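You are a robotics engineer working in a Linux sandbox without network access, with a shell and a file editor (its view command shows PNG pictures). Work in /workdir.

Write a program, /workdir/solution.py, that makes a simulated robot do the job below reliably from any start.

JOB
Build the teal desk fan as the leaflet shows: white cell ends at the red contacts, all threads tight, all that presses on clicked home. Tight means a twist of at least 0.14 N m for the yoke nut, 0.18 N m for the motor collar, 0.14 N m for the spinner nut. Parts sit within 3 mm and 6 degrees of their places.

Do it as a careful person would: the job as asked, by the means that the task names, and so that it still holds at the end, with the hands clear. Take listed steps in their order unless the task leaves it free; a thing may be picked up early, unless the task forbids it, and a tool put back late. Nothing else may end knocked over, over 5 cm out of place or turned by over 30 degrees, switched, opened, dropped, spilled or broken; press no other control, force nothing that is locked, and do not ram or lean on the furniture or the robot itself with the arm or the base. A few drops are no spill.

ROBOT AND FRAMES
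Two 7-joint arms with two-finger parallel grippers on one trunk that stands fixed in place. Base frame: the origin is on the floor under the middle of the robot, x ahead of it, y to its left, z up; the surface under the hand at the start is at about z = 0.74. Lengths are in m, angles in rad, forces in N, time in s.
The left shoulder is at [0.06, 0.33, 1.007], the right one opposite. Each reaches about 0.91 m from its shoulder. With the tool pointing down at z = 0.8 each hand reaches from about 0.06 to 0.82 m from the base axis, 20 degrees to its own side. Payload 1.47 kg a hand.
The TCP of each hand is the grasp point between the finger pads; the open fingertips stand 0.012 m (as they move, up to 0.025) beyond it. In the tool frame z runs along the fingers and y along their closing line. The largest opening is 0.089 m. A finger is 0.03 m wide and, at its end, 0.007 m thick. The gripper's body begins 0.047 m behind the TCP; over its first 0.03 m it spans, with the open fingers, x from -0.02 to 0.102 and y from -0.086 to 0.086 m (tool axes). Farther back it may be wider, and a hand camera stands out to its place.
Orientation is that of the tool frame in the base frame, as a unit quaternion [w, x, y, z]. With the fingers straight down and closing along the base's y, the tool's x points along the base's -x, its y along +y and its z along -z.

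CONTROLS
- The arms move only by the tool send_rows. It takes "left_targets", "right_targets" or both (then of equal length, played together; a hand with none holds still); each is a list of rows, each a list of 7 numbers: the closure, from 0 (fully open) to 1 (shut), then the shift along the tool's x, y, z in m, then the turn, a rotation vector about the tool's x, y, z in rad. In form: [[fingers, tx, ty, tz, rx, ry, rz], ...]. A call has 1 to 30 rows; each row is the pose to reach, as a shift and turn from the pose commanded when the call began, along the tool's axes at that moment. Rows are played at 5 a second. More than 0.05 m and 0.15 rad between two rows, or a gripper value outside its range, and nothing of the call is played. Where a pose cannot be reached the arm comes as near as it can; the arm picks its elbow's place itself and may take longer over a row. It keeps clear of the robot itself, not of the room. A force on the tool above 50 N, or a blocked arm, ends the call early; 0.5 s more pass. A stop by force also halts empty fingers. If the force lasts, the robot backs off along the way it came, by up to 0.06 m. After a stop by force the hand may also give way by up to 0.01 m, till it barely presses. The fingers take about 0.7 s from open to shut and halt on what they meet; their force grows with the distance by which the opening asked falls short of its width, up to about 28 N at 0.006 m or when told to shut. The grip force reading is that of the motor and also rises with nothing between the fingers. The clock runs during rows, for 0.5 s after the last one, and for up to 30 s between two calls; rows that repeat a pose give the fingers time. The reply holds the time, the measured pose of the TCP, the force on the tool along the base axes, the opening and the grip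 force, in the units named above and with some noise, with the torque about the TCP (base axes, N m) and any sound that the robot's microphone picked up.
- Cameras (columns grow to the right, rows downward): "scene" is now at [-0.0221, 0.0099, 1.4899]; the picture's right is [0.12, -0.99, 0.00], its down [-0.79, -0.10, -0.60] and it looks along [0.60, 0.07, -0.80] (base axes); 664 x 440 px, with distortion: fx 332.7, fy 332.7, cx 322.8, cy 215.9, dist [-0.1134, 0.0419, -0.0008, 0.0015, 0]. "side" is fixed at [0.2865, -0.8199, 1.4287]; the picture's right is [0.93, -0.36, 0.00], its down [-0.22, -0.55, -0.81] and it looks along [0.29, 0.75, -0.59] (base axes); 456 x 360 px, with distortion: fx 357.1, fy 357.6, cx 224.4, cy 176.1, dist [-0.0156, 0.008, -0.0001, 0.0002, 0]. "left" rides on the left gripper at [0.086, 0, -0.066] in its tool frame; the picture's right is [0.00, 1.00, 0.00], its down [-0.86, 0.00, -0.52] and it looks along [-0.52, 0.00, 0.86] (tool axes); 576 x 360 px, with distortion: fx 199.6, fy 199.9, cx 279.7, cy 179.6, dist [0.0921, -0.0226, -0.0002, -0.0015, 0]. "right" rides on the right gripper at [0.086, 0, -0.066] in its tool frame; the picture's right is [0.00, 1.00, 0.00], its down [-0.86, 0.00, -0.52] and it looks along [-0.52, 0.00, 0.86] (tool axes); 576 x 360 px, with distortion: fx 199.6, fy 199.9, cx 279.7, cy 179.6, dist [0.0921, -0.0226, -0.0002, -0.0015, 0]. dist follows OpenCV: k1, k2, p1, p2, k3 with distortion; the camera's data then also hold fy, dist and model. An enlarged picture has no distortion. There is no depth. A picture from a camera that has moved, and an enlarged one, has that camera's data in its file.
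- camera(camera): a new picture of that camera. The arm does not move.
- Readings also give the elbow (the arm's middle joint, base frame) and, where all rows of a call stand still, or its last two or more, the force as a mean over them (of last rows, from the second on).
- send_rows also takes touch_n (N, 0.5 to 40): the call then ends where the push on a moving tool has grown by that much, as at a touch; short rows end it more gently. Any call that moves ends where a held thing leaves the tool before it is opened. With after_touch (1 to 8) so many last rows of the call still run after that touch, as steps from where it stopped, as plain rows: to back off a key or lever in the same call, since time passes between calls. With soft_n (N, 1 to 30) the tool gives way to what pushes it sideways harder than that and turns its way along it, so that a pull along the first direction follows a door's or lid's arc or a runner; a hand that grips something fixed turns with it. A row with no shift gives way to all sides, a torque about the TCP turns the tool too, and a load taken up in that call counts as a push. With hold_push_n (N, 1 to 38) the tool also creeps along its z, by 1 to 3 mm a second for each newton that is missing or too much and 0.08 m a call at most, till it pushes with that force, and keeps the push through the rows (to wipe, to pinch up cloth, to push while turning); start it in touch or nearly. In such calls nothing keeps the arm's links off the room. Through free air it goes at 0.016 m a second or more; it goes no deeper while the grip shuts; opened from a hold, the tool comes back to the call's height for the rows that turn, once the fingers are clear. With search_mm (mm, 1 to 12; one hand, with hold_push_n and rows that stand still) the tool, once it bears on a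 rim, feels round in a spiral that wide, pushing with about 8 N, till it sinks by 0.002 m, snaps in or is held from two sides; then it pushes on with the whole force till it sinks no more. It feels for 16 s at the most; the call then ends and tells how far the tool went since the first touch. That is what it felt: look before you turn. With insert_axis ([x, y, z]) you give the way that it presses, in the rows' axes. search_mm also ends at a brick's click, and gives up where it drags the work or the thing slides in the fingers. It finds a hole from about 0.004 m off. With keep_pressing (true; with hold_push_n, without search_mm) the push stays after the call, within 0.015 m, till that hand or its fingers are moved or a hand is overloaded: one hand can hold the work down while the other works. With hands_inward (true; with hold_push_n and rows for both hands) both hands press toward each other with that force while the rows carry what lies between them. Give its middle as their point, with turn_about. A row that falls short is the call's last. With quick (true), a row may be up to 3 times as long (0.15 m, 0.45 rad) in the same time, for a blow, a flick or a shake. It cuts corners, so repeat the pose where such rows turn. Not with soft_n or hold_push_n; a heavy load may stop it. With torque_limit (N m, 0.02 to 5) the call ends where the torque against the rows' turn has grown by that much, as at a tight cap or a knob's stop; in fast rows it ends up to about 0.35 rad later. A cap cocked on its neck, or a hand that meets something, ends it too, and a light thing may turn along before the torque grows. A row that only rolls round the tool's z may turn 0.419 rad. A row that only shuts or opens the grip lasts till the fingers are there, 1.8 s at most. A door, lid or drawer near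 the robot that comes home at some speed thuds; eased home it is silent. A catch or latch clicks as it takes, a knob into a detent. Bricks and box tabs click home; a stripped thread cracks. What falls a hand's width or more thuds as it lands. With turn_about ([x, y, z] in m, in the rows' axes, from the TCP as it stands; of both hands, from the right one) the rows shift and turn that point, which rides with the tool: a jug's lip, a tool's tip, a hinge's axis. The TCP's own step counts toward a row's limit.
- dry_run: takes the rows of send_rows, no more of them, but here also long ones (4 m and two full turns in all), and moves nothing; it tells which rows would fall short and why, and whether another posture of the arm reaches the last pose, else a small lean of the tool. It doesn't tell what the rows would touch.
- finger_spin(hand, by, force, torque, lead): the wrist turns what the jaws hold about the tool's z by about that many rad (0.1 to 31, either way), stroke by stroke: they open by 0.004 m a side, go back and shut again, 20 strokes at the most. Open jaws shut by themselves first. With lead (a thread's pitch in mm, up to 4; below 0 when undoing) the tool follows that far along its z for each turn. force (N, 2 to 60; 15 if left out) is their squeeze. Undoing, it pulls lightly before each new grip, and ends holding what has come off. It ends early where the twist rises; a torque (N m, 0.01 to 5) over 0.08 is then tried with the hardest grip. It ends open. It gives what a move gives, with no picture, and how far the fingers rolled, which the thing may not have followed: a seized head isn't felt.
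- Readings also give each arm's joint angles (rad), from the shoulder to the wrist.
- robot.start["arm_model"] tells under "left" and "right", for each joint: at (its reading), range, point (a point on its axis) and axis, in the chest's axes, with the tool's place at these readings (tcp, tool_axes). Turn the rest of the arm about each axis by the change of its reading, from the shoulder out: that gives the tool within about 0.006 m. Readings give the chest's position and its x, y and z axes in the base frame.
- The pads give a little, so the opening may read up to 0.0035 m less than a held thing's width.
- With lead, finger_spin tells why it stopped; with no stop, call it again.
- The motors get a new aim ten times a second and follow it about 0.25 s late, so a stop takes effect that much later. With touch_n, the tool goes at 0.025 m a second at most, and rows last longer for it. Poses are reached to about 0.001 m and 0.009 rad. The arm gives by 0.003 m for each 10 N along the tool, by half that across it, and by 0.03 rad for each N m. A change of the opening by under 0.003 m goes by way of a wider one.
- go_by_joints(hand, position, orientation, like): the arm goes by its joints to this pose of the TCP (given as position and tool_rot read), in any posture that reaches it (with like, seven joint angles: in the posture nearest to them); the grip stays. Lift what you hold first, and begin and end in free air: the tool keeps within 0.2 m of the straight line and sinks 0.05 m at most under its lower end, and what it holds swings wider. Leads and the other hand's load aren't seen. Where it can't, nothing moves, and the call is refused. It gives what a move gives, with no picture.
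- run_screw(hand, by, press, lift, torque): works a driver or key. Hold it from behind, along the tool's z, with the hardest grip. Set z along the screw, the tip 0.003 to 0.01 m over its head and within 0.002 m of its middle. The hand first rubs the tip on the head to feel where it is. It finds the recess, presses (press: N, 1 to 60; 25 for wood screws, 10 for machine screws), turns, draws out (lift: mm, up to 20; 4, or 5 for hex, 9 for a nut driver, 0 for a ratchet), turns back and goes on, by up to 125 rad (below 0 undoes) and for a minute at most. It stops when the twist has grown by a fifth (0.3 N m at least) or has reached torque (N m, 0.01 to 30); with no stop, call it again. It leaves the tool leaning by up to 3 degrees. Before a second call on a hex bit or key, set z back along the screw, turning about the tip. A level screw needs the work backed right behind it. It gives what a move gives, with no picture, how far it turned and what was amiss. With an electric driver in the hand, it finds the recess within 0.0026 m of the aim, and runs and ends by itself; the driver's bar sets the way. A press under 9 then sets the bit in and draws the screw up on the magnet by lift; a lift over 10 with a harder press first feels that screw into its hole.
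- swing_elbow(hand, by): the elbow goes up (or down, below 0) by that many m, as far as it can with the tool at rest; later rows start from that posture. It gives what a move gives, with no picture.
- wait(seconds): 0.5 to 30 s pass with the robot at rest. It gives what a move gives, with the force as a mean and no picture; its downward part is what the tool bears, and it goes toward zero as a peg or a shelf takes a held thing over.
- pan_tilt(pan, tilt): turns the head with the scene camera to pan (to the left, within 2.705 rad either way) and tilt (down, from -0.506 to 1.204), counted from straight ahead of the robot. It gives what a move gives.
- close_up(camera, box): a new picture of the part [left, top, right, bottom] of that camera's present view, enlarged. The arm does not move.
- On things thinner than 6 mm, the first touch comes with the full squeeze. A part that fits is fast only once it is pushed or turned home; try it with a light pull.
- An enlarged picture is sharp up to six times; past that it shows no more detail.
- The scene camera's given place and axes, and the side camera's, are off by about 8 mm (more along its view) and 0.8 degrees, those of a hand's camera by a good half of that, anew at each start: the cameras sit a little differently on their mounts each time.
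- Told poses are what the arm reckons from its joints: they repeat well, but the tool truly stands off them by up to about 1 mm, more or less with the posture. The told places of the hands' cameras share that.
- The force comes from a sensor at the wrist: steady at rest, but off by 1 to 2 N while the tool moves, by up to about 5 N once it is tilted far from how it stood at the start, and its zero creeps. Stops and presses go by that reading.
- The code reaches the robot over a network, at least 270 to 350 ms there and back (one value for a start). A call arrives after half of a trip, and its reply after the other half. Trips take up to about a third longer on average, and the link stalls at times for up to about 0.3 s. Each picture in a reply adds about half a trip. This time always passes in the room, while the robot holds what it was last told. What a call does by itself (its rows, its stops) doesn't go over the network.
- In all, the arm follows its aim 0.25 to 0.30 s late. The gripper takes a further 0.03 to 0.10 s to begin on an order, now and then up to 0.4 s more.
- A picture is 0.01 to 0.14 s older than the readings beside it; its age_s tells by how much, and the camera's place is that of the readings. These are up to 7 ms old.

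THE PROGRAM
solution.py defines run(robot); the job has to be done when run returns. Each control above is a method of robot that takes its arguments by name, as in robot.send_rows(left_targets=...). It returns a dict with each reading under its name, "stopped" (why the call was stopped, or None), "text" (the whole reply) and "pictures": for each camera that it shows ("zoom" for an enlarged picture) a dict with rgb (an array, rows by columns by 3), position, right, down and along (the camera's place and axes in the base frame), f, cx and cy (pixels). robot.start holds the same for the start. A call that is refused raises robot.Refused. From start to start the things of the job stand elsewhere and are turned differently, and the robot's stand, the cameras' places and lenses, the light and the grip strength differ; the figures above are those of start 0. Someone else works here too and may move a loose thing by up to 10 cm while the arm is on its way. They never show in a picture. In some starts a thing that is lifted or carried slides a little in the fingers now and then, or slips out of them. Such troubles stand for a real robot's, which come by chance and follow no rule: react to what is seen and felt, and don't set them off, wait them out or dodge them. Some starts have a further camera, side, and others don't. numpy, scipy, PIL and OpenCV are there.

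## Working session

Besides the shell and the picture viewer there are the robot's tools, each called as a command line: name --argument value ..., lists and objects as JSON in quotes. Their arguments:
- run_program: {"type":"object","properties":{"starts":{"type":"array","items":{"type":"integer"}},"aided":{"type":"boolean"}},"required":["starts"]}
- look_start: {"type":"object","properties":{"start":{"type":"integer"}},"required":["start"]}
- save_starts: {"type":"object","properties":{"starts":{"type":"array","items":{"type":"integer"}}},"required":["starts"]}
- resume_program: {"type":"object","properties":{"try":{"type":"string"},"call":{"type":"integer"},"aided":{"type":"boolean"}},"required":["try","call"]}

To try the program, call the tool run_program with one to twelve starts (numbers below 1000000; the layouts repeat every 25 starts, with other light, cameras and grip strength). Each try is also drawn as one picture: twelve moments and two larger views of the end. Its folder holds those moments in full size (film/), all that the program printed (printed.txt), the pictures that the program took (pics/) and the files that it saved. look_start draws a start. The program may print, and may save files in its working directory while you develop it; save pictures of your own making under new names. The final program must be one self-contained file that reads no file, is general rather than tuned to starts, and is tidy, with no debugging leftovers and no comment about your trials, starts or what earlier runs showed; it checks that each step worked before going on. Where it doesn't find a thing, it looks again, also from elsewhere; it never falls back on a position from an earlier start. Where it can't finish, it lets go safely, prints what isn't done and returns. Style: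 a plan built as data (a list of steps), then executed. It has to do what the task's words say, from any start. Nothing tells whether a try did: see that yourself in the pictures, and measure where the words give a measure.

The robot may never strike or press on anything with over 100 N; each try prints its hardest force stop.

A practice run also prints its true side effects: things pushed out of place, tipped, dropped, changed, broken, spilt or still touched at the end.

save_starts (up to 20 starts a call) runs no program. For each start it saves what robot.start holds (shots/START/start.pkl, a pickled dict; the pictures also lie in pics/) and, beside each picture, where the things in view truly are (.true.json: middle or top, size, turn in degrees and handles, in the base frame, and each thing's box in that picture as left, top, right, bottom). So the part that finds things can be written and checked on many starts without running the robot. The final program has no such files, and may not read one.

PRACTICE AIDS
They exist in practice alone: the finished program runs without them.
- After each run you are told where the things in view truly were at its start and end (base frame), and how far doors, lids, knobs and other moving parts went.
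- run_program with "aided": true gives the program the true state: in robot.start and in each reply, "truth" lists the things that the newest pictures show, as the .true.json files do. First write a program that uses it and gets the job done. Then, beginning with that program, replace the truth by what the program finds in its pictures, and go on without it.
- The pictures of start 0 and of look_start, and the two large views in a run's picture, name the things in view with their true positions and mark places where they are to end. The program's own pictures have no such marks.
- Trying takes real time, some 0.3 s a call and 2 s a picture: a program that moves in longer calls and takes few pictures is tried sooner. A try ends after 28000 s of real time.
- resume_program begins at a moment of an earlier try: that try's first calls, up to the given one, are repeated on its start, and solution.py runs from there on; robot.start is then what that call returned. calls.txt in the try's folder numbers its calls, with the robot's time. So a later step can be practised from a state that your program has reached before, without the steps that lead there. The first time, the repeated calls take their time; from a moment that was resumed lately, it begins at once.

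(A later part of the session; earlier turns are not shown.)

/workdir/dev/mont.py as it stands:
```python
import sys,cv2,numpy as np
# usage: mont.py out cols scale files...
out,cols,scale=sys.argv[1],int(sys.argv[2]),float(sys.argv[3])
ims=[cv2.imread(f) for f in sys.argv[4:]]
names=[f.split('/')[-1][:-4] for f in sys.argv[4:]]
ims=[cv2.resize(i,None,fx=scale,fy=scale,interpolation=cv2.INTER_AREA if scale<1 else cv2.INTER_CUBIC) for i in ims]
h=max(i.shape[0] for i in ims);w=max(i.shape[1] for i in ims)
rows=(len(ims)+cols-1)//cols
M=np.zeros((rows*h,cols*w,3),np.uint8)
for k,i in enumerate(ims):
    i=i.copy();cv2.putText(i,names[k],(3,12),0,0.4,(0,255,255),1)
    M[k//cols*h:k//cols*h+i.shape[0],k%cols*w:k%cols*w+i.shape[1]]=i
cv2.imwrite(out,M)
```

```bash
cd /workdir/runs; awk '/STEP 10 /,0' 014_start6/log.txt | grep -vE "spot|last look|shut|CHECK" | awk '/stroke/{if(!/stopped/ && $4%5!=0)next} {print}' | awk '/\] press/{last=$0;next} {if(last)print last; last=""; print}' | cut -c1-140
```

```text
[318 494s] === STEP 10 yoke nut 
[329 513s] held nut 0.63 [-0.27  0.67 -0.34  0.2  -2.13  0.  ] free 0.67 [ -0.47   0.67  -0.19   1.06 -15.94   0.08] #91
[330 513s] locate shell 0.84 0.51 [0.75 0.2  0.   0.   0.   0.12] #92
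[332 519s] lower [ 1.16  0.17 15.24] [0.4 0.  0.6] [] stopped in row 6 (right hand): the force on the tool changed by as much as was asked; 
[345 533s] press 4.91 [ 0.36 -0.13  7.64] [-1.2 -0.6  5. ] [] 
[346 537s] stroke 0 7.34 [0.54 1.17 7.34] 1.69 [-2.6  0.9  4.6] [-0.08  0.1   0.03] 30.00 [] None 
[356 567s] stroke 5 5.84 [1.04 0.67 6.04] 1.70 [0.3 2.6 2.3] [-0.07  0.08 -0.01] 29.60 [] None 
[366 595s] stroke 10 4.64 [0.34 1.57 4.84] 1.70 [-0.4  3.2  1.3] [-0.14  0.09  0.02] 28.90 [] None 
[376 623s] stroke 15 3.14 [0.84 0.77 3.64] 1.69 [0.2 2.7 1.6] [-0.08  0.05  0.  ] 29.60 [] None 
[386 652s] stroke 20 1.84 [0.84 0.87 1.64] 1.70 [-0.1  2.8  1.9] [-0.09  0.06 -0.02] 30.00 [] None 
[388 657s] stroke 21 1.64 [0.94 0.87 1.34] 1.67 [1.1 1.2 0.4] [-0.04  0.05 -0.12] 29.60 [] stopped in row 5 (right hand): the torque grew by
[392 664s] press -3.08 [1.56 0.47 2.44] [-2.5 -4.2 11.8] [] 
[393 666s] tighten [1.04 1.47 2.34] 0.09 [ 0.5 -4.4 10.8] [-0.23  0.13  0.21] 28.90 [] 
[394 667s] tighten [1.14 1.47 2.14] 0.19 [ 0.5 -2.5  9.8] [-0.14  0.11  0.24] 28.90 [] 
[395 668s] tighten [1.24 1.57 2.04] 0.28 [-0.3 -1.9 10.3] [-0.22  0.1   0.32] 29.30 [] 
[399 672s] locate nut 0.78 0.95 [-0.09  0.58  0.    0.    0.   -0.  ] #93
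[399 672s] after nut [  -0.52   13.73   32.9     0.      0.   1897.2 ] [] 
[399 672s] === STEP 11 drum 
[411 695s] held drum 0.80 [-0.41  0.05 -0.27 -0.02 -0.24  1.25] free 0.80 [-0.41  0.05 -0.28 -0.01 -0.41  2.2 ] #96
[412 695s] locate yoke 0.81 0.87 [ 1.65 -0.7   0.    0.    0.   -6.05] #97
[414 704s] lower [0.32 0.01 2.27] [ 0.1  0.2 -1.3] [] None 
[418 708s] press -0.72 [-0.08  0.31  0.27] [-0.5  0.8  1.8] [] 
[422 712s] locate drum 0.90 0.93 [ 0.13 -0.6   0.    0.    0.    2.72] #98
[422 712s] after drum [ 0.13 -0.6  65.8   0.    0.    2.72] [] 
[422 712s] === STEP 12 clip 
[433 731s] held clip1 0.83 [ 0.46 -0.06 -0.32  0.19 -4.74 -4.22] SLID 0.95 [  0.79   0.67  -0.84   0.09 -18.94  -7.27] #101
[434 731s] locate yoke 0.78 0.29 [ 0.51  1.01  0.    0.    0.   -2.14] #102
[436 736s] lower [ 1.1  -0.24  4.95] [0.6 0.  0.1] [] stopped in row 7 (right hand): the force on the tool changed by as much as was asked; 
[442 742s] press -0.17 [ 0.7  -0.24  0.55] [ 0.7 -2.1  2.3] ['snap'] 
[446 746s] locate clip1 0.80 0.79 [ 0.45  0.29  0.    0.    0.   -2.04] #103
[446 746s] after clip1 [ -76.45   -0.29  105.5     0.      0.   3139.55] ['snap'] 
[446 746s] === STEP 13 clip 
[457 763s] held clip2 0.87 [ 0.2   0.66 -0.52 -0.01  1.52 -1.02] free 0.88 [ 0.49  0.7  -0.85 -0.24  6.76 -2.67] #106
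[458 763s] locate yoke 0.89 0.40 [-0.11 -0.38  0.    0.    0.   -2.27] #107
[460 768s] lower [ 0.31 -0.58  1.82] [0.3 0.6 0.2] [] None 
[464 772s] press -0.97 [ 0.51 -0.38  0.32] [ 0.3 -0.3  2.8] ['snap'] 
[468 776s] locate clip2 0.88 1.00 [-0.78  0.08  0.    0.    0.    7.04] #108
[468 776s] after clip2 [ 75.22   0.08 105.5    0.     0.     7.04] ['snap'] 
[468 776s] === STEP 14 motor 
[479 794s] held motor 0.81 [-0.78  0.5  -0.05 -0.11 -0.93  0.05] free 0.83 [ -0.73   0.5    0.01  -0.42 -19.82   1.23] #111
[480 794s] locate drum 0.84 0.67 [0.24 0.8  0.   0.   0.   4.91] #112
[482 801s] lower [ 0.16 -0.19  2.25] [ 0.4  0.4 -0.8] [] None 
[486 805s] press -0.74 [0.36 0.11 0.35] [0.1 0.3 1.8] [] 
[490 810s] locate motor 0.90 0.94 [-0.57 -0.08  0.    0.    0.   -0.94] #113
[490 810s] after motor [   0.57    0.08    3.5     0.      0.   3140.65] [] 
[490 810s] === STEP 15 collar 
[499 825s] held collar 0.94 [-0.53  0.61 -0.19 -0.06 -0.7   0.  ] free 0.94 [-0.55  0.61 -0.16 -0.3  -2.08 -0.  ] #116
[501 828s] set down [0.1  0.13 0.05] [0.7 0.9 0.4] 
[513 845s] held collar 0.96 [ 0.31  0.54 -0.27  0.06 -0.74  0.  ] free 0.96 [ 0.35  0.54 -0.32  0.16 -0.46 -0.  ] #119
[514 845s] locate motor 0.86 0.95 [-0.05  0.28  0.    0.    0.    0.09] #120
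[516 855s] lower [ 0.07 -0.23  8.38] [0.8 0.2 0.1] [] None 
[522 861s] press 4.14 [-0.13 -0.13  6.08] [-0.2 -1.2  4.4] [] 
[523 866s] stroke 0 5.58 [0.68 0.7  5.58] 2.80 [-0.2 -0.1  3.1] [-0.08  0.09  0.03] 45.20 [] None 
[533 904s] stroke 5 1.88 [0.28 0.3  1.98] 2.80 [0.7 0.6 0.8] [-0.08  0.08  0.  ] 46.00 [] None 
[535 910s] stroke 6 1.08 [ 0.68 -0.4   0.98] 2.24 [ 0.6 -0.3  0.7] [-0.05  0.1  -0.28] 46.00 [] stopped in row 7 (right hand): the torque gr
[539 918s] press -3.66 [1.47 0.47 0.68] [-0.3 -1.8  8.2] [] 
[540 919s] tighten [0.78 0.4  0.68] 0.09 [ 0.5 -0.4  7.9] [-0.18  0.12  0.14] 45.60 [] 
[541 920s] tighten [0.48 1.1  0.78] 0.18 [-0.3 -0.3  7.7] [-0.18  0.08  0.39] 46.00 [] 
[545 924s] locate collar 0.92 0.94 [-0.65 -0.28  0.    0.    0.   -0.  ] #121
[545 924s] after collar [   0.7    -0.02    9.8     0.      0.   2709.  ] [] 
[545 924s] === STEP 16 impeller 
[556 942s] held impeller 0.85 [-0.76 -0.03 -0.4  -0.05 -0.55  0.81] free 0.88 [-0.29 -0.04 -1.02 -0.07  0.5  -0.16] #124
[557 942s] locate motor 0.93 0.42 [-0.34  1.2   0.    0.    0.    0.24] #125
[559 949s] lower [-0.04  0.15  2.61] [ 0.2  0.2 -0.6] [] None 
[564 955s] press -1.43 [0.06 0.05 0.11] [0.  0.5 2.2] [] 
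[568 959s] locate impeller 0.88 0.97 [ 0.27 -0.62  0.    0.    0.    0.27] #126
[568 959s] after impeller [   0.14    0.66   27.5     0.      0.   2513.54] [] 
[568 959s] === STEP 17 spinner nut 
[577 974s] held spinner 0.79 [-1.2   0.24 -0.03  0.01  0.79  0.  ] free 0.82 [-0.99  0.18 -0.39 -0.11 25.44  0.  ] #129
[579 977s] set down [-0.31 -0.01 -0.29] [ 0.3  0.  -0.7] 
[591 994s] held spinner 0.69 [-1.24  0.19 -0.19  0.02 -0.09  0.  ] free 0.73 [-0.77  0.18 -0.76  0.02 34.15  0.  ] #132
[592 994s] locate motor 0.83 0.09 [-0.05  0.36  0.    0.    0.   -0.3 ] #133
[594 1000s] lower [-0.4   0.23  7.79] [ 0.1  0.2 -0.4] [] None 
[599 1006s] press 3.77 [-0.3   0.03  5.69] [-0.8  1.3  3.7] [] 
[600 1011s] stroke 0 5.09 [ 0.31 -0.97  5.09] 2.80 [-0.5  1.6  3.6] [-0.02  0.05  0.01] 21.70 [] None 
[610 1046s] stroke 5 2.79 [-0.09  0.03  2.29] 2.81 [-0.5  0.8  2.4] [-0.03  0.02  0.01] 22.00 [] None 
[620 1078s] stroke 10 0.39 [ 0.01 -0.57 -0.11] 2.81 [-0.6  0.4  2. ] [-0.02  0.03  0.01] 21.70 [] None 
[626 1097s] stroke 13 -0.71 [-0.39 -0.27 -0.91] 1.31 [ 0.  -0.3 -0.1] [-0.02  0.01 -0.17] 21.70 [] stopped in row 5 (left hand): the torque 
[630 1103s] press -5.28 [ 0.7  -1.97  0.19] [-1.2  1.5  8.3] [] 
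[631 1104s] tighten [ 0.71 -0.77 -0.21] 0.09 [-1.2  1.5  7.8] [-0.01  0.05  0.11] 21.70 [] 
[632 1106s] tighten [ 0.41 -0.77 -0.31] 0.18 [0.  0.8 6.1] [-0.06  0.05  0.16] 21.70 [] 
[633 1107s] tighten [ 0.61 -1.07 -0.31] 0.28 [-0.7  0.8  6.5] [0.03 0.07 0.15] 21.70 [] 
[634 1108s] tighten [ 0.41 -1.17 -0.31] 0.38 [-0.5  0.3  6.1] [-0.05  0.05  0.22] 21.70 [] 
[635 1109s] tighten [ 0.41 -1.17 -0.41] 0.48 [-0.8  0.4  5.9] [-0.05  0.04  0.28] 21.70 [] 
[639 1113s] locate spinner 0.85 0.88 [-0.49 -0.51  0.    0.    0.   -0.  ] #134
[639 1113s] after spinner [    0.44     0.55    46.5     -0.      -0.   -3050.59] [] 
[639 1113s] === STEP 18 grille 
[648 1127s] held grille 0.92 [-0.89 -0.03 -0.22  0.03 -2.2   0.  ] free 0.92 [-0.87 -0.03 -0.19  0.13 -3.58 -0.  ] #137
[650 1131s] set down [ 0.3  -0.34 -0.11] [-0.1  0.3 -0.8] 
[662 1151s] held grille 0.89 [-0.64  0.05  0.05  0.15 -1.32  0.  ] free 0.89 [-0.64  0.06  0.06  0.44 -1.91 -0.  ] #140
[663 1151s] locate drum 0.91 0.40 [-0.21  0.04  0.    0.    0.    5.88] #141
[665 1159s] lower [-0.27 -0.01  1.76] [-0.1  0.3 -1.5] [] None 
[671 1165s] press -2.72 [-0.17 -0.11 -0.74] [-0.8  1.7  4.2] ['snap'] 
[675 1169s] locate grille 0.77 0.99 [ 0.77 -0.02  0.    0.    0.   -0.  ] #142
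[675 1169s] after grille [   -0.22    -0.74    47.5     -0.      -0.   -1832.6 ] ['snap'] 
[675 1169s] === STEP 19 cap 
[686 1187s] held cap 0.61 [ 0.52  0.7  -0.09 -0.18 -1.5   0.  ] free 0.65 [ -0.3    0.37   1.36  -0.57 -49.45   0.04] #145
[687 1187s] locate grille 0.81 0.67 [-1.14 -0.78  0.    0.    0.   -0.  ] #146
[689 1193s] lower [0.39 0.33 3.99] [0.2 0.1 0.4] [] stopped in row 6 (right hand): the force on the tool changed by as much as was asked; th
[696 1200s] press -1.15 [ 0.69  0.03 -0.11] [0.2 0.1 2.8] ['snap'] 
[700 1205s] locate cap 0.72 0.93 [-0.38  0.43  0.    0.    0.    0.  ] #147
[700 1205s] after cap [  -0.26    0.52   26.2     0.      0.   -261.8 ] ['snap'] 
```

```bash
cd /workdir/runs; for r in 6 7; do echo == $r; grep -E "site|locate (base|shell|yoke|drum|motor)|after (yoke|shell|drum)" 014_start$r/log.txt | cut -c1-110 | tail -17; done; echo; awk '/STEP 5 /,/STEP 9 /' 014_start5/log.txt | grep -vE "spot|last look|shut|CHECK" | awk '/\] press/{last=$0;next} {if(last)print last; last=""; print}' | cut -c1-140
```

```text
== 6
[278 434s] locate shell 0.88 0.66 [ 0.25  0.13  0.    0.    0.   -8.36] #79
[298 465s] locate shell 0.79 0.60 [-1.16 -1.01  0.    0.    0.   -2.68] #85
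[306 477s] locate shell 0.78 0.61 [-0.38  0.17  0.    0.    0.   -0.15] #87
[318 494s] locate yoke 0.81 0.95 [ 0.13  0.06  0.    0.    0.   -5.96] #88
[318 494s] after yoke [  -0.13   13.94   27.3     0.      0.   3135.64] [] 
[330 513s] locate shell 0.84 0.51 [0.75 0.2  0.   0.   0.   0.12] #92
[412 695s] locate yoke 0.81 0.87 [ 1.65 -0.7   0.    0.    0.   -6.05] #97
[422 712s] locate drum 0.90 0.93 [ 0.13 -0.6   0.    0.    0.    2.72] #98
[422 712s] after drum [ 0.13 -0.6  65.8   0.    0.    2.72] [] 
[434 731s] locate yoke 0.78 0.29 [ 0.51  1.01  0.    0.    0.   -2.14] #102
[458 763s] locate yoke 0.89 0.40 [-0.11 -0.38  0.    0.    0.   -2.27] #107
[480 794s] locate drum 0.84 0.67 [0.24 0.8  0.   0.   0.   4.91] #112
[490 810s] locate motor 0.90 0.94 [-0.57 -0.08  0.    0.    0.   -0.94] #113
[514 845s] locate motor 0.86 0.95 [-0.05  0.28  0.    0.    0.    0.09] #120
[557 942s] locate motor 0.93 0.42 [-0.34  1.2   0.    0.    0.    0.24] #125
[592 994s] locate motor 0.83 0.09 [-0.05  0.36  0.    0.    0.   -0.3 ] #133
[663 1151s] locate drum 0.91 0.40 [-0.21  0.04  0.    0.    0.    5.88] #141
== 7
[244 390s] locate shell 0.80 0.96 [0.01 0.57 0.   0.   0.   3.59] #66
[244 390s] after shell [0.01 0.57 7.   0.   0.   3.59] ['snap'] 
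[255 405s] locate shell 0.83 0.93 [-0.92  0.64  0.    0.    0.   -1.27] #70
[285 448s] locate shell 0.82 0.85 [ 1.04 -0.68  0.    0.    0.   -4.4 ] #75
[319 502s] locate shell 0.73 0.68 [-0.39 -0.99  0.    0.    0.    0.47] #86
[329 518s] locate yoke 0.79 0.95 [-0.19  0.    0.    0.    0.   -7.04] #87
[329 518s] after yoke [   0.19   14.     27.3     0.      0.   3134.55] [] 
[342 537s] locate shell 0.79 0.54 [0.14 0.24 0.   0.   0.   0.35] #91
[430 732s] locate yoke 0.88 0.88 [ -0.69  -0.77   0.     0.     0.   -16.21] #99
[442 753s] locate drum 0.85 0.93 [-0.77 -0.54  0.    0.    0.   -1.37] #100
[442 753s] after drum [-0.77 -0.54 65.8   0.    0.   -1.37] [] 
[454 770s] locate yoke 0.75 0.29 [-0.07  2.02  0.    0.    0.    0.61] #104
[492 825s] locate yoke 0.90 0.41 [ 0.1  -0.34  0.    0.    0.   -6.28] #112
[517 862s] locate drum 0.72 0.70 [0.24 0.18 0.   0.   0.   1.87] #117
[528 878s] locate motor 0.71 0.93 [  0.05   0.2    0.     0.     0.   -38.29] #118
[539 895s] locate motor 0.75 0.91 [ 0.2   0.4   0.    0.    0.   15.89] #122
[581 992s] locate motor 0.87 0.42 [-0.23  1.66  0.    0.    0.   -0.18] #127

[188 296s] === STEP 5 dial board 
[198 311s] held board 0.73 [ 0.55  0.19 -0.35 -0.08 -0.71  1.37] free 0.77 [ 1.99  0.17 -1.13 -0.26 -3.26 -0.02] #57
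[199 311s] locate base 0.64 0.63 [ 1.55 -2.4   0.    0.    0.   -0.26] #58
[201 317s] lower [-0.26 -0.3   4.15] [-0.1  0.1  0. ] [] stopped in row 6 (right hand): the force on the tool changed by as much as was aske
[211 327s] press -8.96 [ 2.74  1.5  -1.15] [ 0.1 -3.5 14.2] [] 
[211 327s] NOT HOME -1.15 
[215 331s] locate board 0.53 0.94 [-0.19  3.37  0.    0.    0.   -0.57] #59
[215 331s] after board [   0.19  -45.37    8.      0.      0.   3141.02] [] 
[215 331s] === STEP 6 shell 
[226 352s] held shell 0.87 [-0.15  0.26 -0.24 -0.09  0.18  0.9 ] free 0.87 [-0.14  0.27 -0.28 -0.12  0.61  1.04] #62
[227 352s] locate base 0.52 0.44 [-0.25 -0.11  0.    0.    0.   -3.05] #63
[229 360s] lower [ 0.37 -0.31 10.44] [0.1 0.3 0.5] [] stopped in row 18 (left hand): the force on the tool changed by as much as was asked; 
[236 368s] press 1.64 [ 1.57 -1.01  9.74] [-2.6  2.9 15.8] [] 
[236 368s] NOT HOME 9.74 
[239 370s] held shell 0.50 [ 0.24 -0.03  0.11 -0.1  -3.22 11.68] SLID 0.85 [  0.18  -0.17  -0.1    1.93 -80.11  11.13] #64
[240 370s] locate base 0.55 0.44 [-0.2   0.18  0.    0.    0.   -4.19] #65
[242 378s] lower [ 0.26 -0.28 12.62] [ 0.   0.2 -0.8] [] stopped in row 17 (left hand): the force on the tool changed by as much as was aske
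[251 387s] press 1.85 [ 0.96 -1.08 10.22] [-2.2  3.7 16.2] [] 
[251 387s] NOT HOME 10.22 
[252 389s] TROUBLE the shell does not go home 
[255 393s] held shell 0.45 [ 0.19  0.07  0.25 -0.09 -0.78  9.06] SLID 0.86 [  0.29   0.03   0.42   1.63 -76.35  15.91] #66
[257 396s] set down [ 0.61 -0.03  0.23] [-0.2  0.3  0. ] 
[269 412s] held shell 0.86 [-0.45  0.29 -0.28 -0.13  0.4   0.8 ] free 0.86 [-0.42  0.27 -0.32 -0.46  1.71  0.7 ] #69
[270 412s] locate base 0.54 0.44 [ 1.31  2.59  0.    0.    0.   -2.43] #70
[272 421s] lower [-0.26  0.25  2.27] [-0.1  1.  -0.8] [] None 
[277 426s] press -2.28 [-0.36  0.85 -0.03] [-2.5  3.5  5.9] ['snap'] 
[281 430s] locate shell 0.91 0.97 [-0.67 -0.11  0.    0.    0.    5.2 ] #71
[281 430s] after shell [-0.67 -0.11  7.    0.    0.    5.2 ] ['snap'] 
[281 430s] === STEP 7 knob 
[292 447s] held knob2 0.74 [-0.24  0.11 -0.14  0.    0.31  0.  ] free 0.79 [-0.24  0.13  0.05 -0.03 82.58 -0.  ] #74
[293 447s] locate shell 0.88 0.92 [-0.13 -0.56  0.    0.    0.    0.91] #75
[295 452s] lower [0.49 0.44 8.64] [-0.2  0.4 -0.6] [] stopped in row 7 (right hand): the force on the tool changed by as much as was asked; 
[311 469s] press -4.33 [0.69 0.74 0.04] [ 0.2 -0.8  6.8] [] 
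[311 469s] NOT HOME 0.04 
[315 473s] locate knob2 0.59 1.00 [0.94 0.46 0.   0.   0.   0.  ] #76
[315 473s] after knob2 [ -21.93  -40.95   28.      0.      0.   1047.2 ] [] 
[315 473s] === STEP 8 knob 
[326 489s] held knob1 0.89 [ 0.02  0.14  0.11 -0.07 -0.01  0.  ] free 0.90 [-0.29  0.15  0.41 -0.24 -4.83  0.  ] #79
[328 493s] set down [0.04 0.13 0.41] [-0.1  0.3 -0.6] 
[340 510s] held knob1 0.74 [-0.06  0.2  -0.06  0.02  0.45  0.  ] free 0.76 [ 0.25  0.18 -0.41  0.11 18.43 -0.  ] #82
[341 510s] locate shell 0.91 0.88 [-0.05  0.07  0.    0.    0.    0.33] #83
[343 516s] lower [-0.01  0.16  2.86] [0.2 0.1 1. ] [] None 
[348 521s] press -2.49 [0.79 0.36 0.26] [ 0.7 -1.2  5.9] [] 
[348 521s] NOT HOME 0.26 
[352 526s] locate knob1 0.58 1.00 [ 0.15 -0.74  0.    0.    0.    0.  ] #84
[352 526s] after knob1 [  22.04  -41.24   28.      0.      0.   2879.79] [] 
[352 526s] === STEP 9 yoke 
```

```bash
cd /workdir/runs; python ../dev/mont.py ../v/a.png 3 0.66 014_start7/fits/023*.jpg 014_start7/fits/024*.jpg 014_start7/fits/025*.jpg 014_start2/fits/033*.jpg 014_start2/fits/034*.jpg 014_start2/fits/035*.jpg
```

```text
(no output)
```

View /workdir/v/a.png

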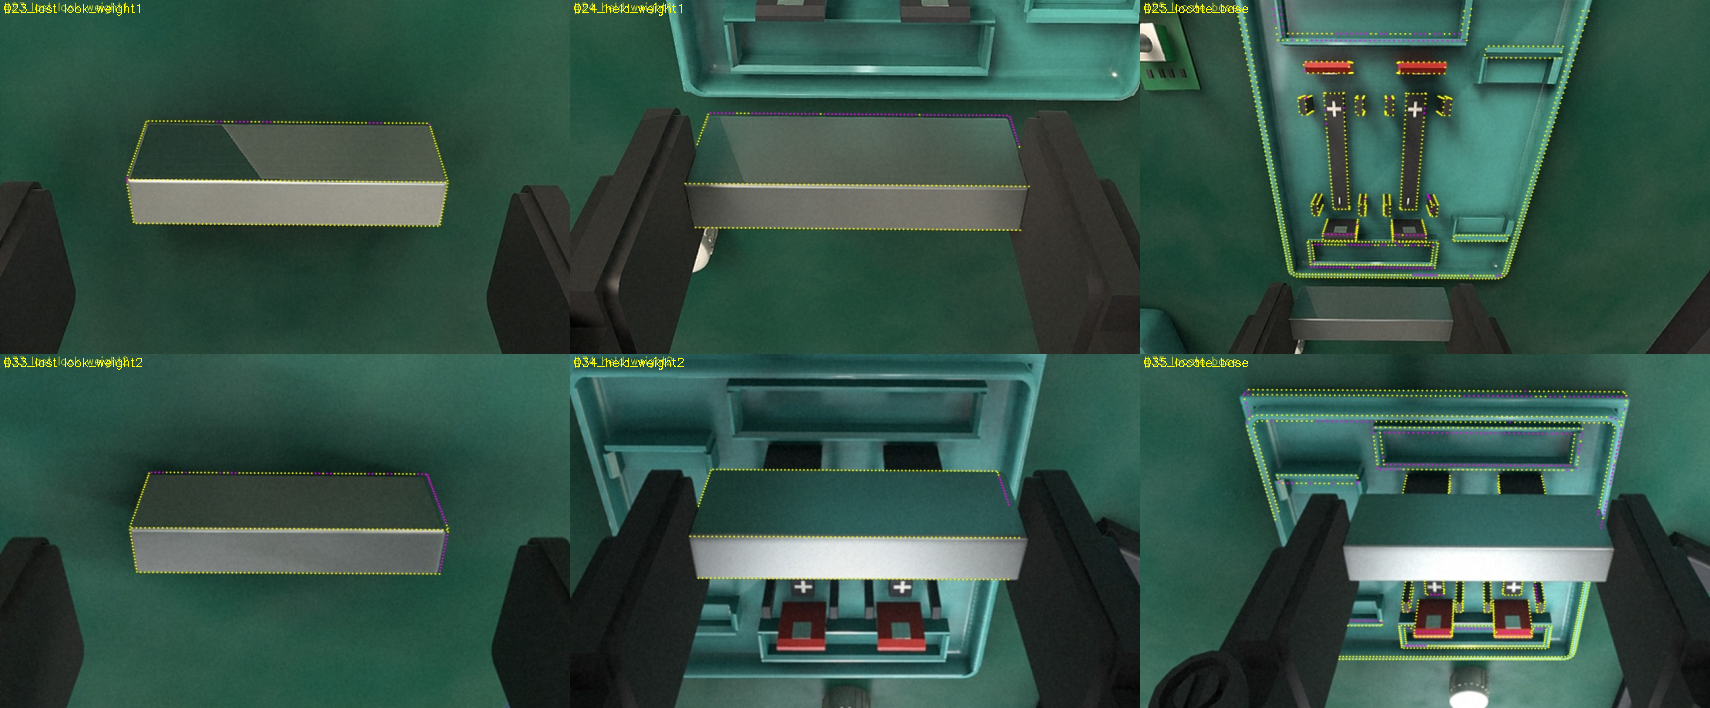

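```bash
cd /workdir; ls; wc -l src/*.py dev/*.py; cat src/geom.py src/shape.py src/parts.py
```

```text
dev
pics
runs
shots
solution.py
src
start0
v
   202 src/arm.py
   278 src/builder.py
   210 src/detect.py
   166 src/eyes.py
    92 src/geom.py
    84 src/grips.py
   341 src/handler.py
   132 src/parts.py
   167 src/picture.py
   181 src/shape.py
   112 src/world.py
    80 dev/base.py
    10 dev/build.py
    16 dev/chroma.py
    25 dev/ck.py
   113 dev/hooks.py
    25 dev/kin.py
    36 dev/lay.py
     9 dev/leaf.py
    13 dev/lib.py
    61 dev/meas.py
    13 dev/mont.py
     9 dev/px.py
    17 dev/rect.py
     8 dev/rep.py
    13 dev/room.py
    21 dev/servo.py
    13 dev/show.py
     4 dev/sub.py
     4 dev/t.py
     7 dev/tab.py
    12 dev/tcal.py
    41 dev/tdet.py
    17 dev/tik.py
    51 dev/tune.py
    37 dev/x1.py
    40 dev/x2.py
    23 dev/xlib.py
  2683 total
"""Builds the teal desk fan of the leaflet with a two-armed robot."""
import copy
import functools
import itertools
import math
import re
from dataclasses import dataclass, field

import cv2
import numpy as np
from numpy.linalg import inv
from scipy.optimize import least_squares
from scipy.spatial import cKDTree
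from scipy.spatial.transform import Rotation

MM = 0.001
TABLE_Z = 0.74
UP = np.array([0.0, 0.0, 1.0])


# --------------------------------------------------------------------------
# Poses (4 x 4 matrices)
# --------------------------------------------------------------------------

def pose(position=(0, 0, 0), rotvec=(0, 0, 0)):
    T = np.eye(4)
    T[:3, :3] = cv2.Rodrigues(np.array(rotvec, float))[0]
    T[:3, 3] = position
    return T


def flat(x=0.0, y=0.0, z=0.0, yaw=0.0):
    c, s = math.cos(yaw), math.sin(yaw)
    return np.array([[c, -s, 0, x], [s, c, 0, y], [0, 0, 1, z], [0, 0, 0, 1.0]])


def flat_mm(x=0.0, y=0.0, z=0.0, degrees=0.0):
    return flat(x * MM, y * MM, z * MM, math.radians(degrees))


def apply(T, points):
    return np.asarray(points) @ T[:3, :3].T + T[:3, 3]


def rotvec(T):
    return Rotation.from_matrix(T[:3, :3]).as_rotvec()


def twist(T):
    return np.r_[T[:3, 3], rotvec(T)]


def nudge(six):
    return pose(six[:3], six[3:])


def yaw_of(T):
    return math.atan2(T[1, 0], T[0, 0])


def tilt_of(T):
    return math.acos(min(1.0, max(-1.0, T[2, 2])))


def wrap(angle, period=2 * math.pi):
    return (angle + period / 2) % period - period / 2


def norm(v):
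    return float(np.linalg.norm(v))


def shifted(T, shift):
    out = T.copy()
    out[:3, 3] += shift
    return out


def raised(T, height):
    return shifted(T, UP * height)


def ramp(x, zero, one):
    return np.clip((x - zero) / (one - zero), 0, 1)


def grid(centre, radius, step):
    """Places on a level square grid within a circle."""
    count = int(radius / step)
    xy = np.mgrid[-count:count + 1, -count:count + 1].reshape(2, -1).T * step
    xy = xy[np.linalg.norm(xy, axis=1) <= radius + 1e-9]
    return np.c_[xy, np.zeros(len(xy))] + centre


# --------------------------------------------------------------------------
# Shapes: outlines (mm) drawn up between two heights
# --------------------------------------------------------------------------

def oblong(width, depth, x=0.0, y=0.0, corner=0.0):
    signs = ((1, 1), (-1, 1), (-1, -1), (1, -1))
    if not corner:
        return np.array(signs) * [width / 2, depth / 2] + [x, y]
    arcs = []
    for k, sign in enumerate(signs):
        angles = np.radians(90 * k + np.linspace(0, 90, 5))
        middle = np.array(sign) * [width / 2 - corner, depth / 2 - corner] + [x, y]
        arcs.append(middle + corner * np.c_[np.cos(angles), np.sin(angles)])
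    return np.vstack(arcs)


def disc(diameter, x=0.0, y=0.0, flats=None):
    """A circle, or with flats one that is cut to that width along x."""
    if flats is None:
        angles = np.linspace(0, 2 * math.pi, 48 if diameter > 35 else 24, endpoint=False)
    else:
        start = math.acos(flats / diameter)
        half = np.linspace(start, math.pi - start, 10)
        angles = np.r_[half, half + math.pi]
    return diameter / 2 * np.c_[np.cos(angles), np.sin(angles)] + [x, y]


class Solid:
    """An outline, perhaps with holes, between two heights.

    top, side and foot say how far these edges can be trusted in a picture.
    Flanks that mirror their surroundings have no colour of their own.
    """

    def __init__(self, outline, low, high, colour=None, holes=(), top=1.0, side=1.0, foot=0.3,
                 mirror=False, frame=np.eye(4)):
        self.loops = [outline * MM] + [hole[::-1] * MM for hole in holes]
        self.low, self.high = low * MM, high * MM
        self.colour, self.mirror = colour, mirror
        self.trust = (top, side, foot)
        self.frame = frame
        self.starts = np.vstack(self.loops)
        self.spans = np.vstack([np.roll(loop, -1, 0) - loop for loop in self.loops])
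        self.lengths = np.linalg.norm(self.spans, axis=1)
        self.outward = self.spans[:, ::-1] * [1, -1] / self.lengths[:, None]
        counts = np.cumsum([0] + [len(loop) for loop in self.loops])
        self.before = np.concatenate([np.roll(np.arange(a, b), 1) for a, b in zip(counts, counts[1:])])
        self.corners = apply(frame, [(*xy, z) for xy in self.loops[0] for z in (self.low, self.high)])
        self.centred = np.ptp(np.linalg.norm(self.corners[:, :2], axis=1)) < 1e-6 and len(outline) > 20

    def around(self, spacing):
        """Evenly spaced places on the outline, and the stretch that each lies on."""
        ends = np.cumsum(self.lengths)
        count = max(4, int(ends[-1] / spacing))
        along = (np.arange(count) + 0.5) * ends[-1] / count
        k = np.searchsorted(ends, along)
        return self.starts[k] + self.spans[k] * (1 - (ends[k] - along) / self.lengths[k])[:, None], k

    def heights(self, spacing):
        count = max(1, int((self.high - self.low) / spacing))
        return self.low + (np.arange(count) + 0.5) * (self.high - self.low) / count

    def inside(self, spacing):
        """Evenly spaced places within the outline."""
        low, high = self.starts.min(0), self.starts.max(0)
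        counts = np.maximum(2, (high - low) // spacing).astype(int)
        xy = low + (np.mgrid[:counts[0], :counts[1]].reshape(2, -1).T + 0.5) * (high - low) / counts
        above = np.c_[xy, np.full(len(xy), self.high + MM)]
        return xy[self.hides(apply(self.frame, above), apply(self.frame, [1e-3, 2e-3, -1e3]))]

    def skin(self, spacing):
        """Points on the faces, with their normals and whether they lie on a flank."""
        (xy, k), inner = self.around(spacing), self.inside(spacing)
        rows = [np.c_[xy, np.full(len(k), z), self.outward[k], np.tile([0, 1], (len(k), 1))]
                for z in self.heights(spacing)]
        rows += [np.c_[inner, np.tile([z, 0, 0, way, 0], (len(inner), 1))]
                 for z, way in ((self.low, -1), (self.high, 1))]
        rows = np.vstack(rows)
        return apply(self.frame, rows[:, :3]), rows[:, 3:6] @ self.frame[:3, :3].T, rows[:, 6] > 0

    def cloud(self, spacing):
        """Points that stand for the solid when clearances are worked out."""
        xy = np.vstack([self.around(spacing)[0], self.starts[self.lengths > spacing]])
        rims = [np.c_[xy, np.full(len(xy), z)] for z in (self.low, self.high)]
        return np.vstack([apply(self.frame, np.vstack(rims)), self.skin(2 * spacing)[0]])

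    def edges(self, eye, spacing):
        """Points, directions, outward directions and trust of the edges that face the eye."""
        eye = apply(inv(self.frame), eye)
        facing = np.sum((eye[:2] - self.starts) * self.outward, 1) > 0
        xy, k = self.around(spacing)
        ways = np.c_[self.spans[k] / self.lengths[k, None], np.zeros(len(k))]
        rows = []
        for z, sign, trust in ((self.high, 1, self.trust[0]), (self.low, -1, self.trust[2])):
            seen = facing[k] | ((eye[2] - z) * sign > 0)
            rows.append(np.c_[xy, np.full(len(k), z), ways, self.outward[k], np.tile([sign, trust], (len(k), 1))][seen])
        sharp = np.sum(self.outward * self.outward[self.before], 1) < 0.8
        for j in np.flatnonzero((facing != facing[self.before]) | (sharp & facing)):
            out = self.outward[j] + self.outward[self.before[j]]
            rows.append(np.array([[*self.starts[j], z, 0, 0, 1, *out, 0, self.trust[1]] for z in self.heights(spacing)]))
        rows = np.vstack(rows)
        rows = rows[rows[:, 9] > 0]
        turn = self.frame[:3, :3].T
        return apply(self.frame, rows[:, :3]), rows[:, 3:6] @ turn, rows[:, 6:9] @ turn, rows[:, 9]

    def hides(self, points, eye):
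        """Whether this solid stands between each point and the eye."""
        back = inv(self.frame)
        points, eye = apply(back, points), apply(back, eye)
        rays = eye - points
        gap = self.starts[None] - points[:, None, :2]
        with np.errstate(divide="ignore", invalid="ignore"):
            cross = rays[:, :1] * self.spans[:, 1] - rays[:, 1:2] * self.spans[:, 0]
            t = (gap[..., 0] * self.spans[:, 1] - gap[..., 1] * self.spans[:, 0]) / cross
            s = (gap[..., 0] * rays[:, 1:2] - gap[..., 1] * rays[:, :1]) / cross
            meets = (s >= 0) & (s < 1)
            z = points[:, 2:] + t * rays[:, 2:]
            hidden = np.any(meets & (t > 0) & (t < 1) & (z > self.low) & (z < self.high), 1)
            for level in (self.low, self.high):
                at = (level - points[:, 2]) / rays[:, 2]
                hidden |= (at > 0) & (at < 1) & (np.sum(meets & (t > at[:, None]), 1) % 2 == 1)
        return hidden


class Sheet(Solid):
    """A thin, nearly flat face with the given corners."""

    def __init__(self, corners, colour, trust):
        middle = corners.mean(0)
        frame = pose(middle * MM)
        frame[:3, :3] = Rotation.align_vectors([np.cross(corners, np.roll(corners, -1, 0)).sum(0)], [UP])[0].as_matrix()
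        level = apply(inv(frame), corners * MM)
        super().__init__(level[:, :2] / MM, -0.1, 0, colour, top=trust, side=0, foot=0, frame=frame)
        self.rim = np.vstack([corners, corners[:1]]) * MM

    def edges(self, eye, spacing):
        xy, k = self.around(spacing)
        ways = np.diff(self.rim, axis=0)[k]
        points = self.rim[k] + ways * (np.linalg.norm(xy - self.starts[k], axis=1) / self.lengths[k])[:, None]
        out = np.c_[self.outward[k], np.zeros(len(k))] @ self.frame[:3, :3].T
        return points, ways / np.linalg.norm(ways, axis=1, keepdims=True), 10 * out, np.full(len(k), self.trust[0])


def hidden_by(solids, points, eye):
    hidden = np.zeros(len(points), bool)
    for solid in solids:
        if not hidden.all():
            hidden[~hidden] = solid.hides(points[~hidden], eye)
    return hidden


def seen_edges(solids, eye, spacing):
    edges = [np.concatenate(x) for x in zip(*(solid.edges(eye, spacing) for solid in solids))]
    seen = ~hidden_by(solids, edges[0] + 0.15 * MM * edges[2], eye)
    return [x[seen] for x in edges]


class Shape:
    """A thing made of solids. It looks the same again after a turn by period (0: after any)."""

    def __init__(self, period, *solids):
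        self.period = math.radians(period)
        self.solids = solids
        self.corners = np.vstack([solid.corners for solid in solids])
        self.middle = (self.corners.min(0) + self.corners.max(0)) / 2
        self.radius = float(np.linalg.norm(self.corners - self.middle, axis=1).max())

    def cloud(self):
        return np.vstack([solid.cloud(max(3 * MM, self.radius / 25)) for solid in self.solids])

    def key(self):
        """The same shape with only those edges trusted that tell how it is turned."""
        solids = [copy.copy(solid) for solid in self.solids]
        for solid in solids:
            if solid.centred:
                solid.trust, solid.colour = (0, 0, 0), None
        return Shape(math.degrees(self.period), *solids)


# --------------------------------------------------------------------------
# The things on the bench (mm; the origin is the middle of the underside)
# --------------------------------------------------------------------------

BOTH = (-1, 1)
CELL_ROWS = (-4, 30)
ALONG_X = pose((0, 0, 9.2 * MM), (0, math.pi / 2, 0))
FAINT = dict(top=0.3, side=0.0, foot=0.0)
BLANK = dict(top=0.0, side=0.0, foot=0.0)

BASE = Shape(
    360,
    Solid(oblong(138, 128), 0, 4, "teal", top=0.5, side=0.5, foot=0.5),
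    Solid(oblong(132, 122, corner=5), 4, 12.6, "teal", [oblong(127.7, 117.7, corner=3)], side=0, foot=0),
    *(Solid(oblong(52, 8, 0, y), 4, 7.6, "dark") for y in CELL_ROWS),
    *(Solid(oblong(3.4, 16, 34.95 * k, y), 4, 20.75, "red" if k > 0 else "dark") for y in CELL_ROWS for k in BOTH),
    *(Solid(oblong(5.8, 2.8, 22 * i, y + 11.1 * k), 4, 17.2, "dark") for y in CELL_ROWS for i in BOTH for k in BOTH),
    *(Solid(oblong(17, 69.7, 52 * k, 14), 4, 10.5, "teal", [oblong(13, 65, 52 * k, 14)], **FAINT) for k in BOTH),
    *(Solid(oblong(3.6, 28, 40 * k, -42), 4, 11.8, "teal", **FAINT) for k in BOTH))

WEIGHT = Shape(180, Solid(oblong(12, 64), 0, 20, "light", mirror=True, side=0.4, foot=0.2))

CELL = Shape(
    360,
    Solid(disc(18.4), -31.7, 24.7, "purple", top=0.5, foot=1.0, frame=ALONG_X),
    Solid(disc(18.4), 24.7, 31.2, "light", foot=0.5, frame=ALONG_X),
    Solid(disc(8), 31.2, 33, frame=ALONG_X, **BLANK))

BOARD = Shape(
    180,
    Solid(oblong(76, 24), 0, 1.6, "lime", side=0, foot=0.1),
    Solid(oblong(13.5, 21.2), 1.6, 11.5, "dark", foot=0.5),
    *(Solid(oblong(12, 12, 22 * k), 1.6, 9.6, "light", mirror=True, side=0.2, foot=0.1) for k in BOTH),
    *(Solid(disc(5.7, 22 * k), 9.6, 36, "light", mirror=True, side=0.4) for k in BOTH))

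SHELL = Shape(
    360,
    Solid(oblong(136, 126, corner=4.5), 0, 26.1, "teal", side=0.5),
    Solid(oblong(128, 118), 26.1, 27.25, **BLANK),
    *(Solid(disc(8.75, 22 * k, -42), 27.25, 27.3, "dark", top=3.0, side=0, foot=0) for k in BOTH),
    Solid(oblong(18, 18, 0, 14), 27.3, 31.5, "teal", top=0.7, side=0.5, foot=0.5),
    Solid(disc(8, 0, 14), 32.7, 48.3, "grey", top=0.3, side=1.5),
    Solid(disc(6, 0, 14), 48.3, 49.7, top=0.7, side=0, foot=0))

KNOB = Shape(0, Solid(disc(20), 0, 13.2, "light", side=0.4))

YOKE = Shape(
    180,
    Solid(oblong(144, 26), 0, 5.6, "light", [oblong(18.8, 18.8)], side=0.3),
    *(Solid(oblong(8, 26, 76 * k), 0, 94.3, "light", top=0.2) for k in BOTH),
    *(Solid(oblong(8, 7.67, 76 * k, 9.165 * i), 94.3, 109, "light", top=0.3, foot=0) for k in BOTH for i in BOTH),
    *(Solid(oblong(8, 5.7, 76 * k, 10.15 * i), 109, 111, "light", side=0, foot=0) for k in BOTH for i in BOTH))

NUT = Shape(0, Solid(disc(30), 0, 16, "dark", [disc(8.65)], side=0.4))

DRUM = Shape(
    180,
    Solid(disc(130.4), 0, 51.8, "teal", [disc(125.1)], side=0.5),
    Solid(disc(38), 0, 19.9, "teal", [disc(32.1)], side=0.3, foot=0),
    *(Solid(oblong(3, 16, 12.8 * k), 3, 19.9, "teal", top=0.7, side=0, foot=0) for k in BOTH),
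    *(Solid(oblong(6.5, 18.2, 68.25 * k), 25, 39, "teal", top=1.5, side=0.5) for k in BOTH),
    *(Solid(oblong(8.6, 9.9, 75.8 * k), 29.2, 38.7, "teal", top=3.0, side=1.5, foot=1.0) for k in BOTH))

CLIP = Shape(180, Solid(oblong(14, 31), 0, 6, "dark", top=0.6, side=0.6, foot=1.0),
             Solid(oblong(11.3, 30.3), 6, 13.3, "dark", side=0.6, foot=0))

MOTOR = Shape(
    180,
    Solid(disc(27.6, flats=21.6), 0, 21.8, "light", mirror=True, side=0.3, foot=0.2),
    Solid(disc(11.9), 21.8, 27, "orange", side=0.7, foot=0.7),
    Solid(disc(6), 27, 54.3, "grey", top=0.4, side=0.6, mirror=True))

COLLAR = Shape(0, Solid(disc(46.3), 12, 15, "light", [disc(14.8)], side=0, foot=0),
               Solid(disc(46.3), 0, 12, "light", top=0, side=0.3))

BLADE = np.array([(10.6, -7.8, 0.2), (23.4, -14.1, 0.2), (37.7, -18.5, 0.2), (54.1, -17.6, 0.2),
                  (54.3, 17.6, 11.3), (41.2, 7.8, 11.3), (27.7, 3.5, 11.0), (13.0, 1.7, 11.1)])
IMPELLER = Shape(
    72,
    Solid(disc(26), 0, 19, "grey", [disc(6.6)], side=0.3, foot=0),
    *(Sheet(apply(flat_mm(degrees=72 * k), BLADE), "grey", 0.4) for k in range(5)))

SPINNER = Shape(0, Solid(disc(22.4), 0, 10, "orange", top=0.4, side=0.4),
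                Solid(disc(20.1), 10, 12.3, "orange", top=0.7, side=0, foot=0))

GRILLE = Shape(
    0,
    Solid(disc(136.7), 0, 21.9, "light", [disc(125.2)], side=0.5),
    Solid(disc(86.5), 19, 21.9, "light", [disc(82.1)], **FAINT),
    Solid(disc(42.2), 19, 31.8, "light", [disc(30.6)], side=0.2, foot=0))

CAP = Shape(0, Solid(disc(37.5), 5.6, 12.8, "light", mirror=True, side=0.3, foot=0.2),
            Solid(disc(29), 0, 5.6, **BLANK))

RACK_FLOOR = 6.2 * MM
RACK = Shape(
    180,
    Solid(oblong(71.5, 63.3), 0, 6.2, "dark", side=0.5, foot=0.5),
    *(Solid(oblong(6, 3, 26 * k, y), 6.2, 15, "dark", **FAINT) for k in BOTH for y in (-28, -6, 6, 28)))

LEAFLET = Shape(360, Solid(oblong(305, 510, 152.5), -3, 0, "light", side=0, foot=0,
                           frame=pose(rotvec=(0, -math.radians(55), 0))))

BENCH = Shape(180, Solid(oblong(845, 1222), -1, 0, "mat", side=0, foot=0))


def lying(shape, x=0.0, y=0.0):
    """How a shape rests on a level surface when tipped about its x and y axes by so many degrees."""
    T = pose(rotvec=np.radians([x, y, 0]))
    T[:3, 3] = -np.r_[apply(T, shape.middle)[:2], apply(T, shape.corners)[:, 2].min()]
    return T


TOPPLED = {
    WEIGHT: [(0, 90)],
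    BOARD: [(108, 0)],
    KNOB: [(90, 0), (180, 0)],
    YOKE: [(90, 0)],
    NUT: [(90, 0)],
    CLIP: [(0, 90), (180, 0)],
    MOTOR: [(0, 90), (90, 0), (0, 104), (108, 0)],
    COLLAR: [(180, 0)],
    SPINNER: [(90, 0), (180, 0)],
    CAP: [(180, 0)],
}


def rests(shape):
    """The ways in which a shape may come to rest, the upright one first."""
    return [np.eye(4)] + [lying(shape, *tip) for tip in TOPPLED.get(shape, ())]
```

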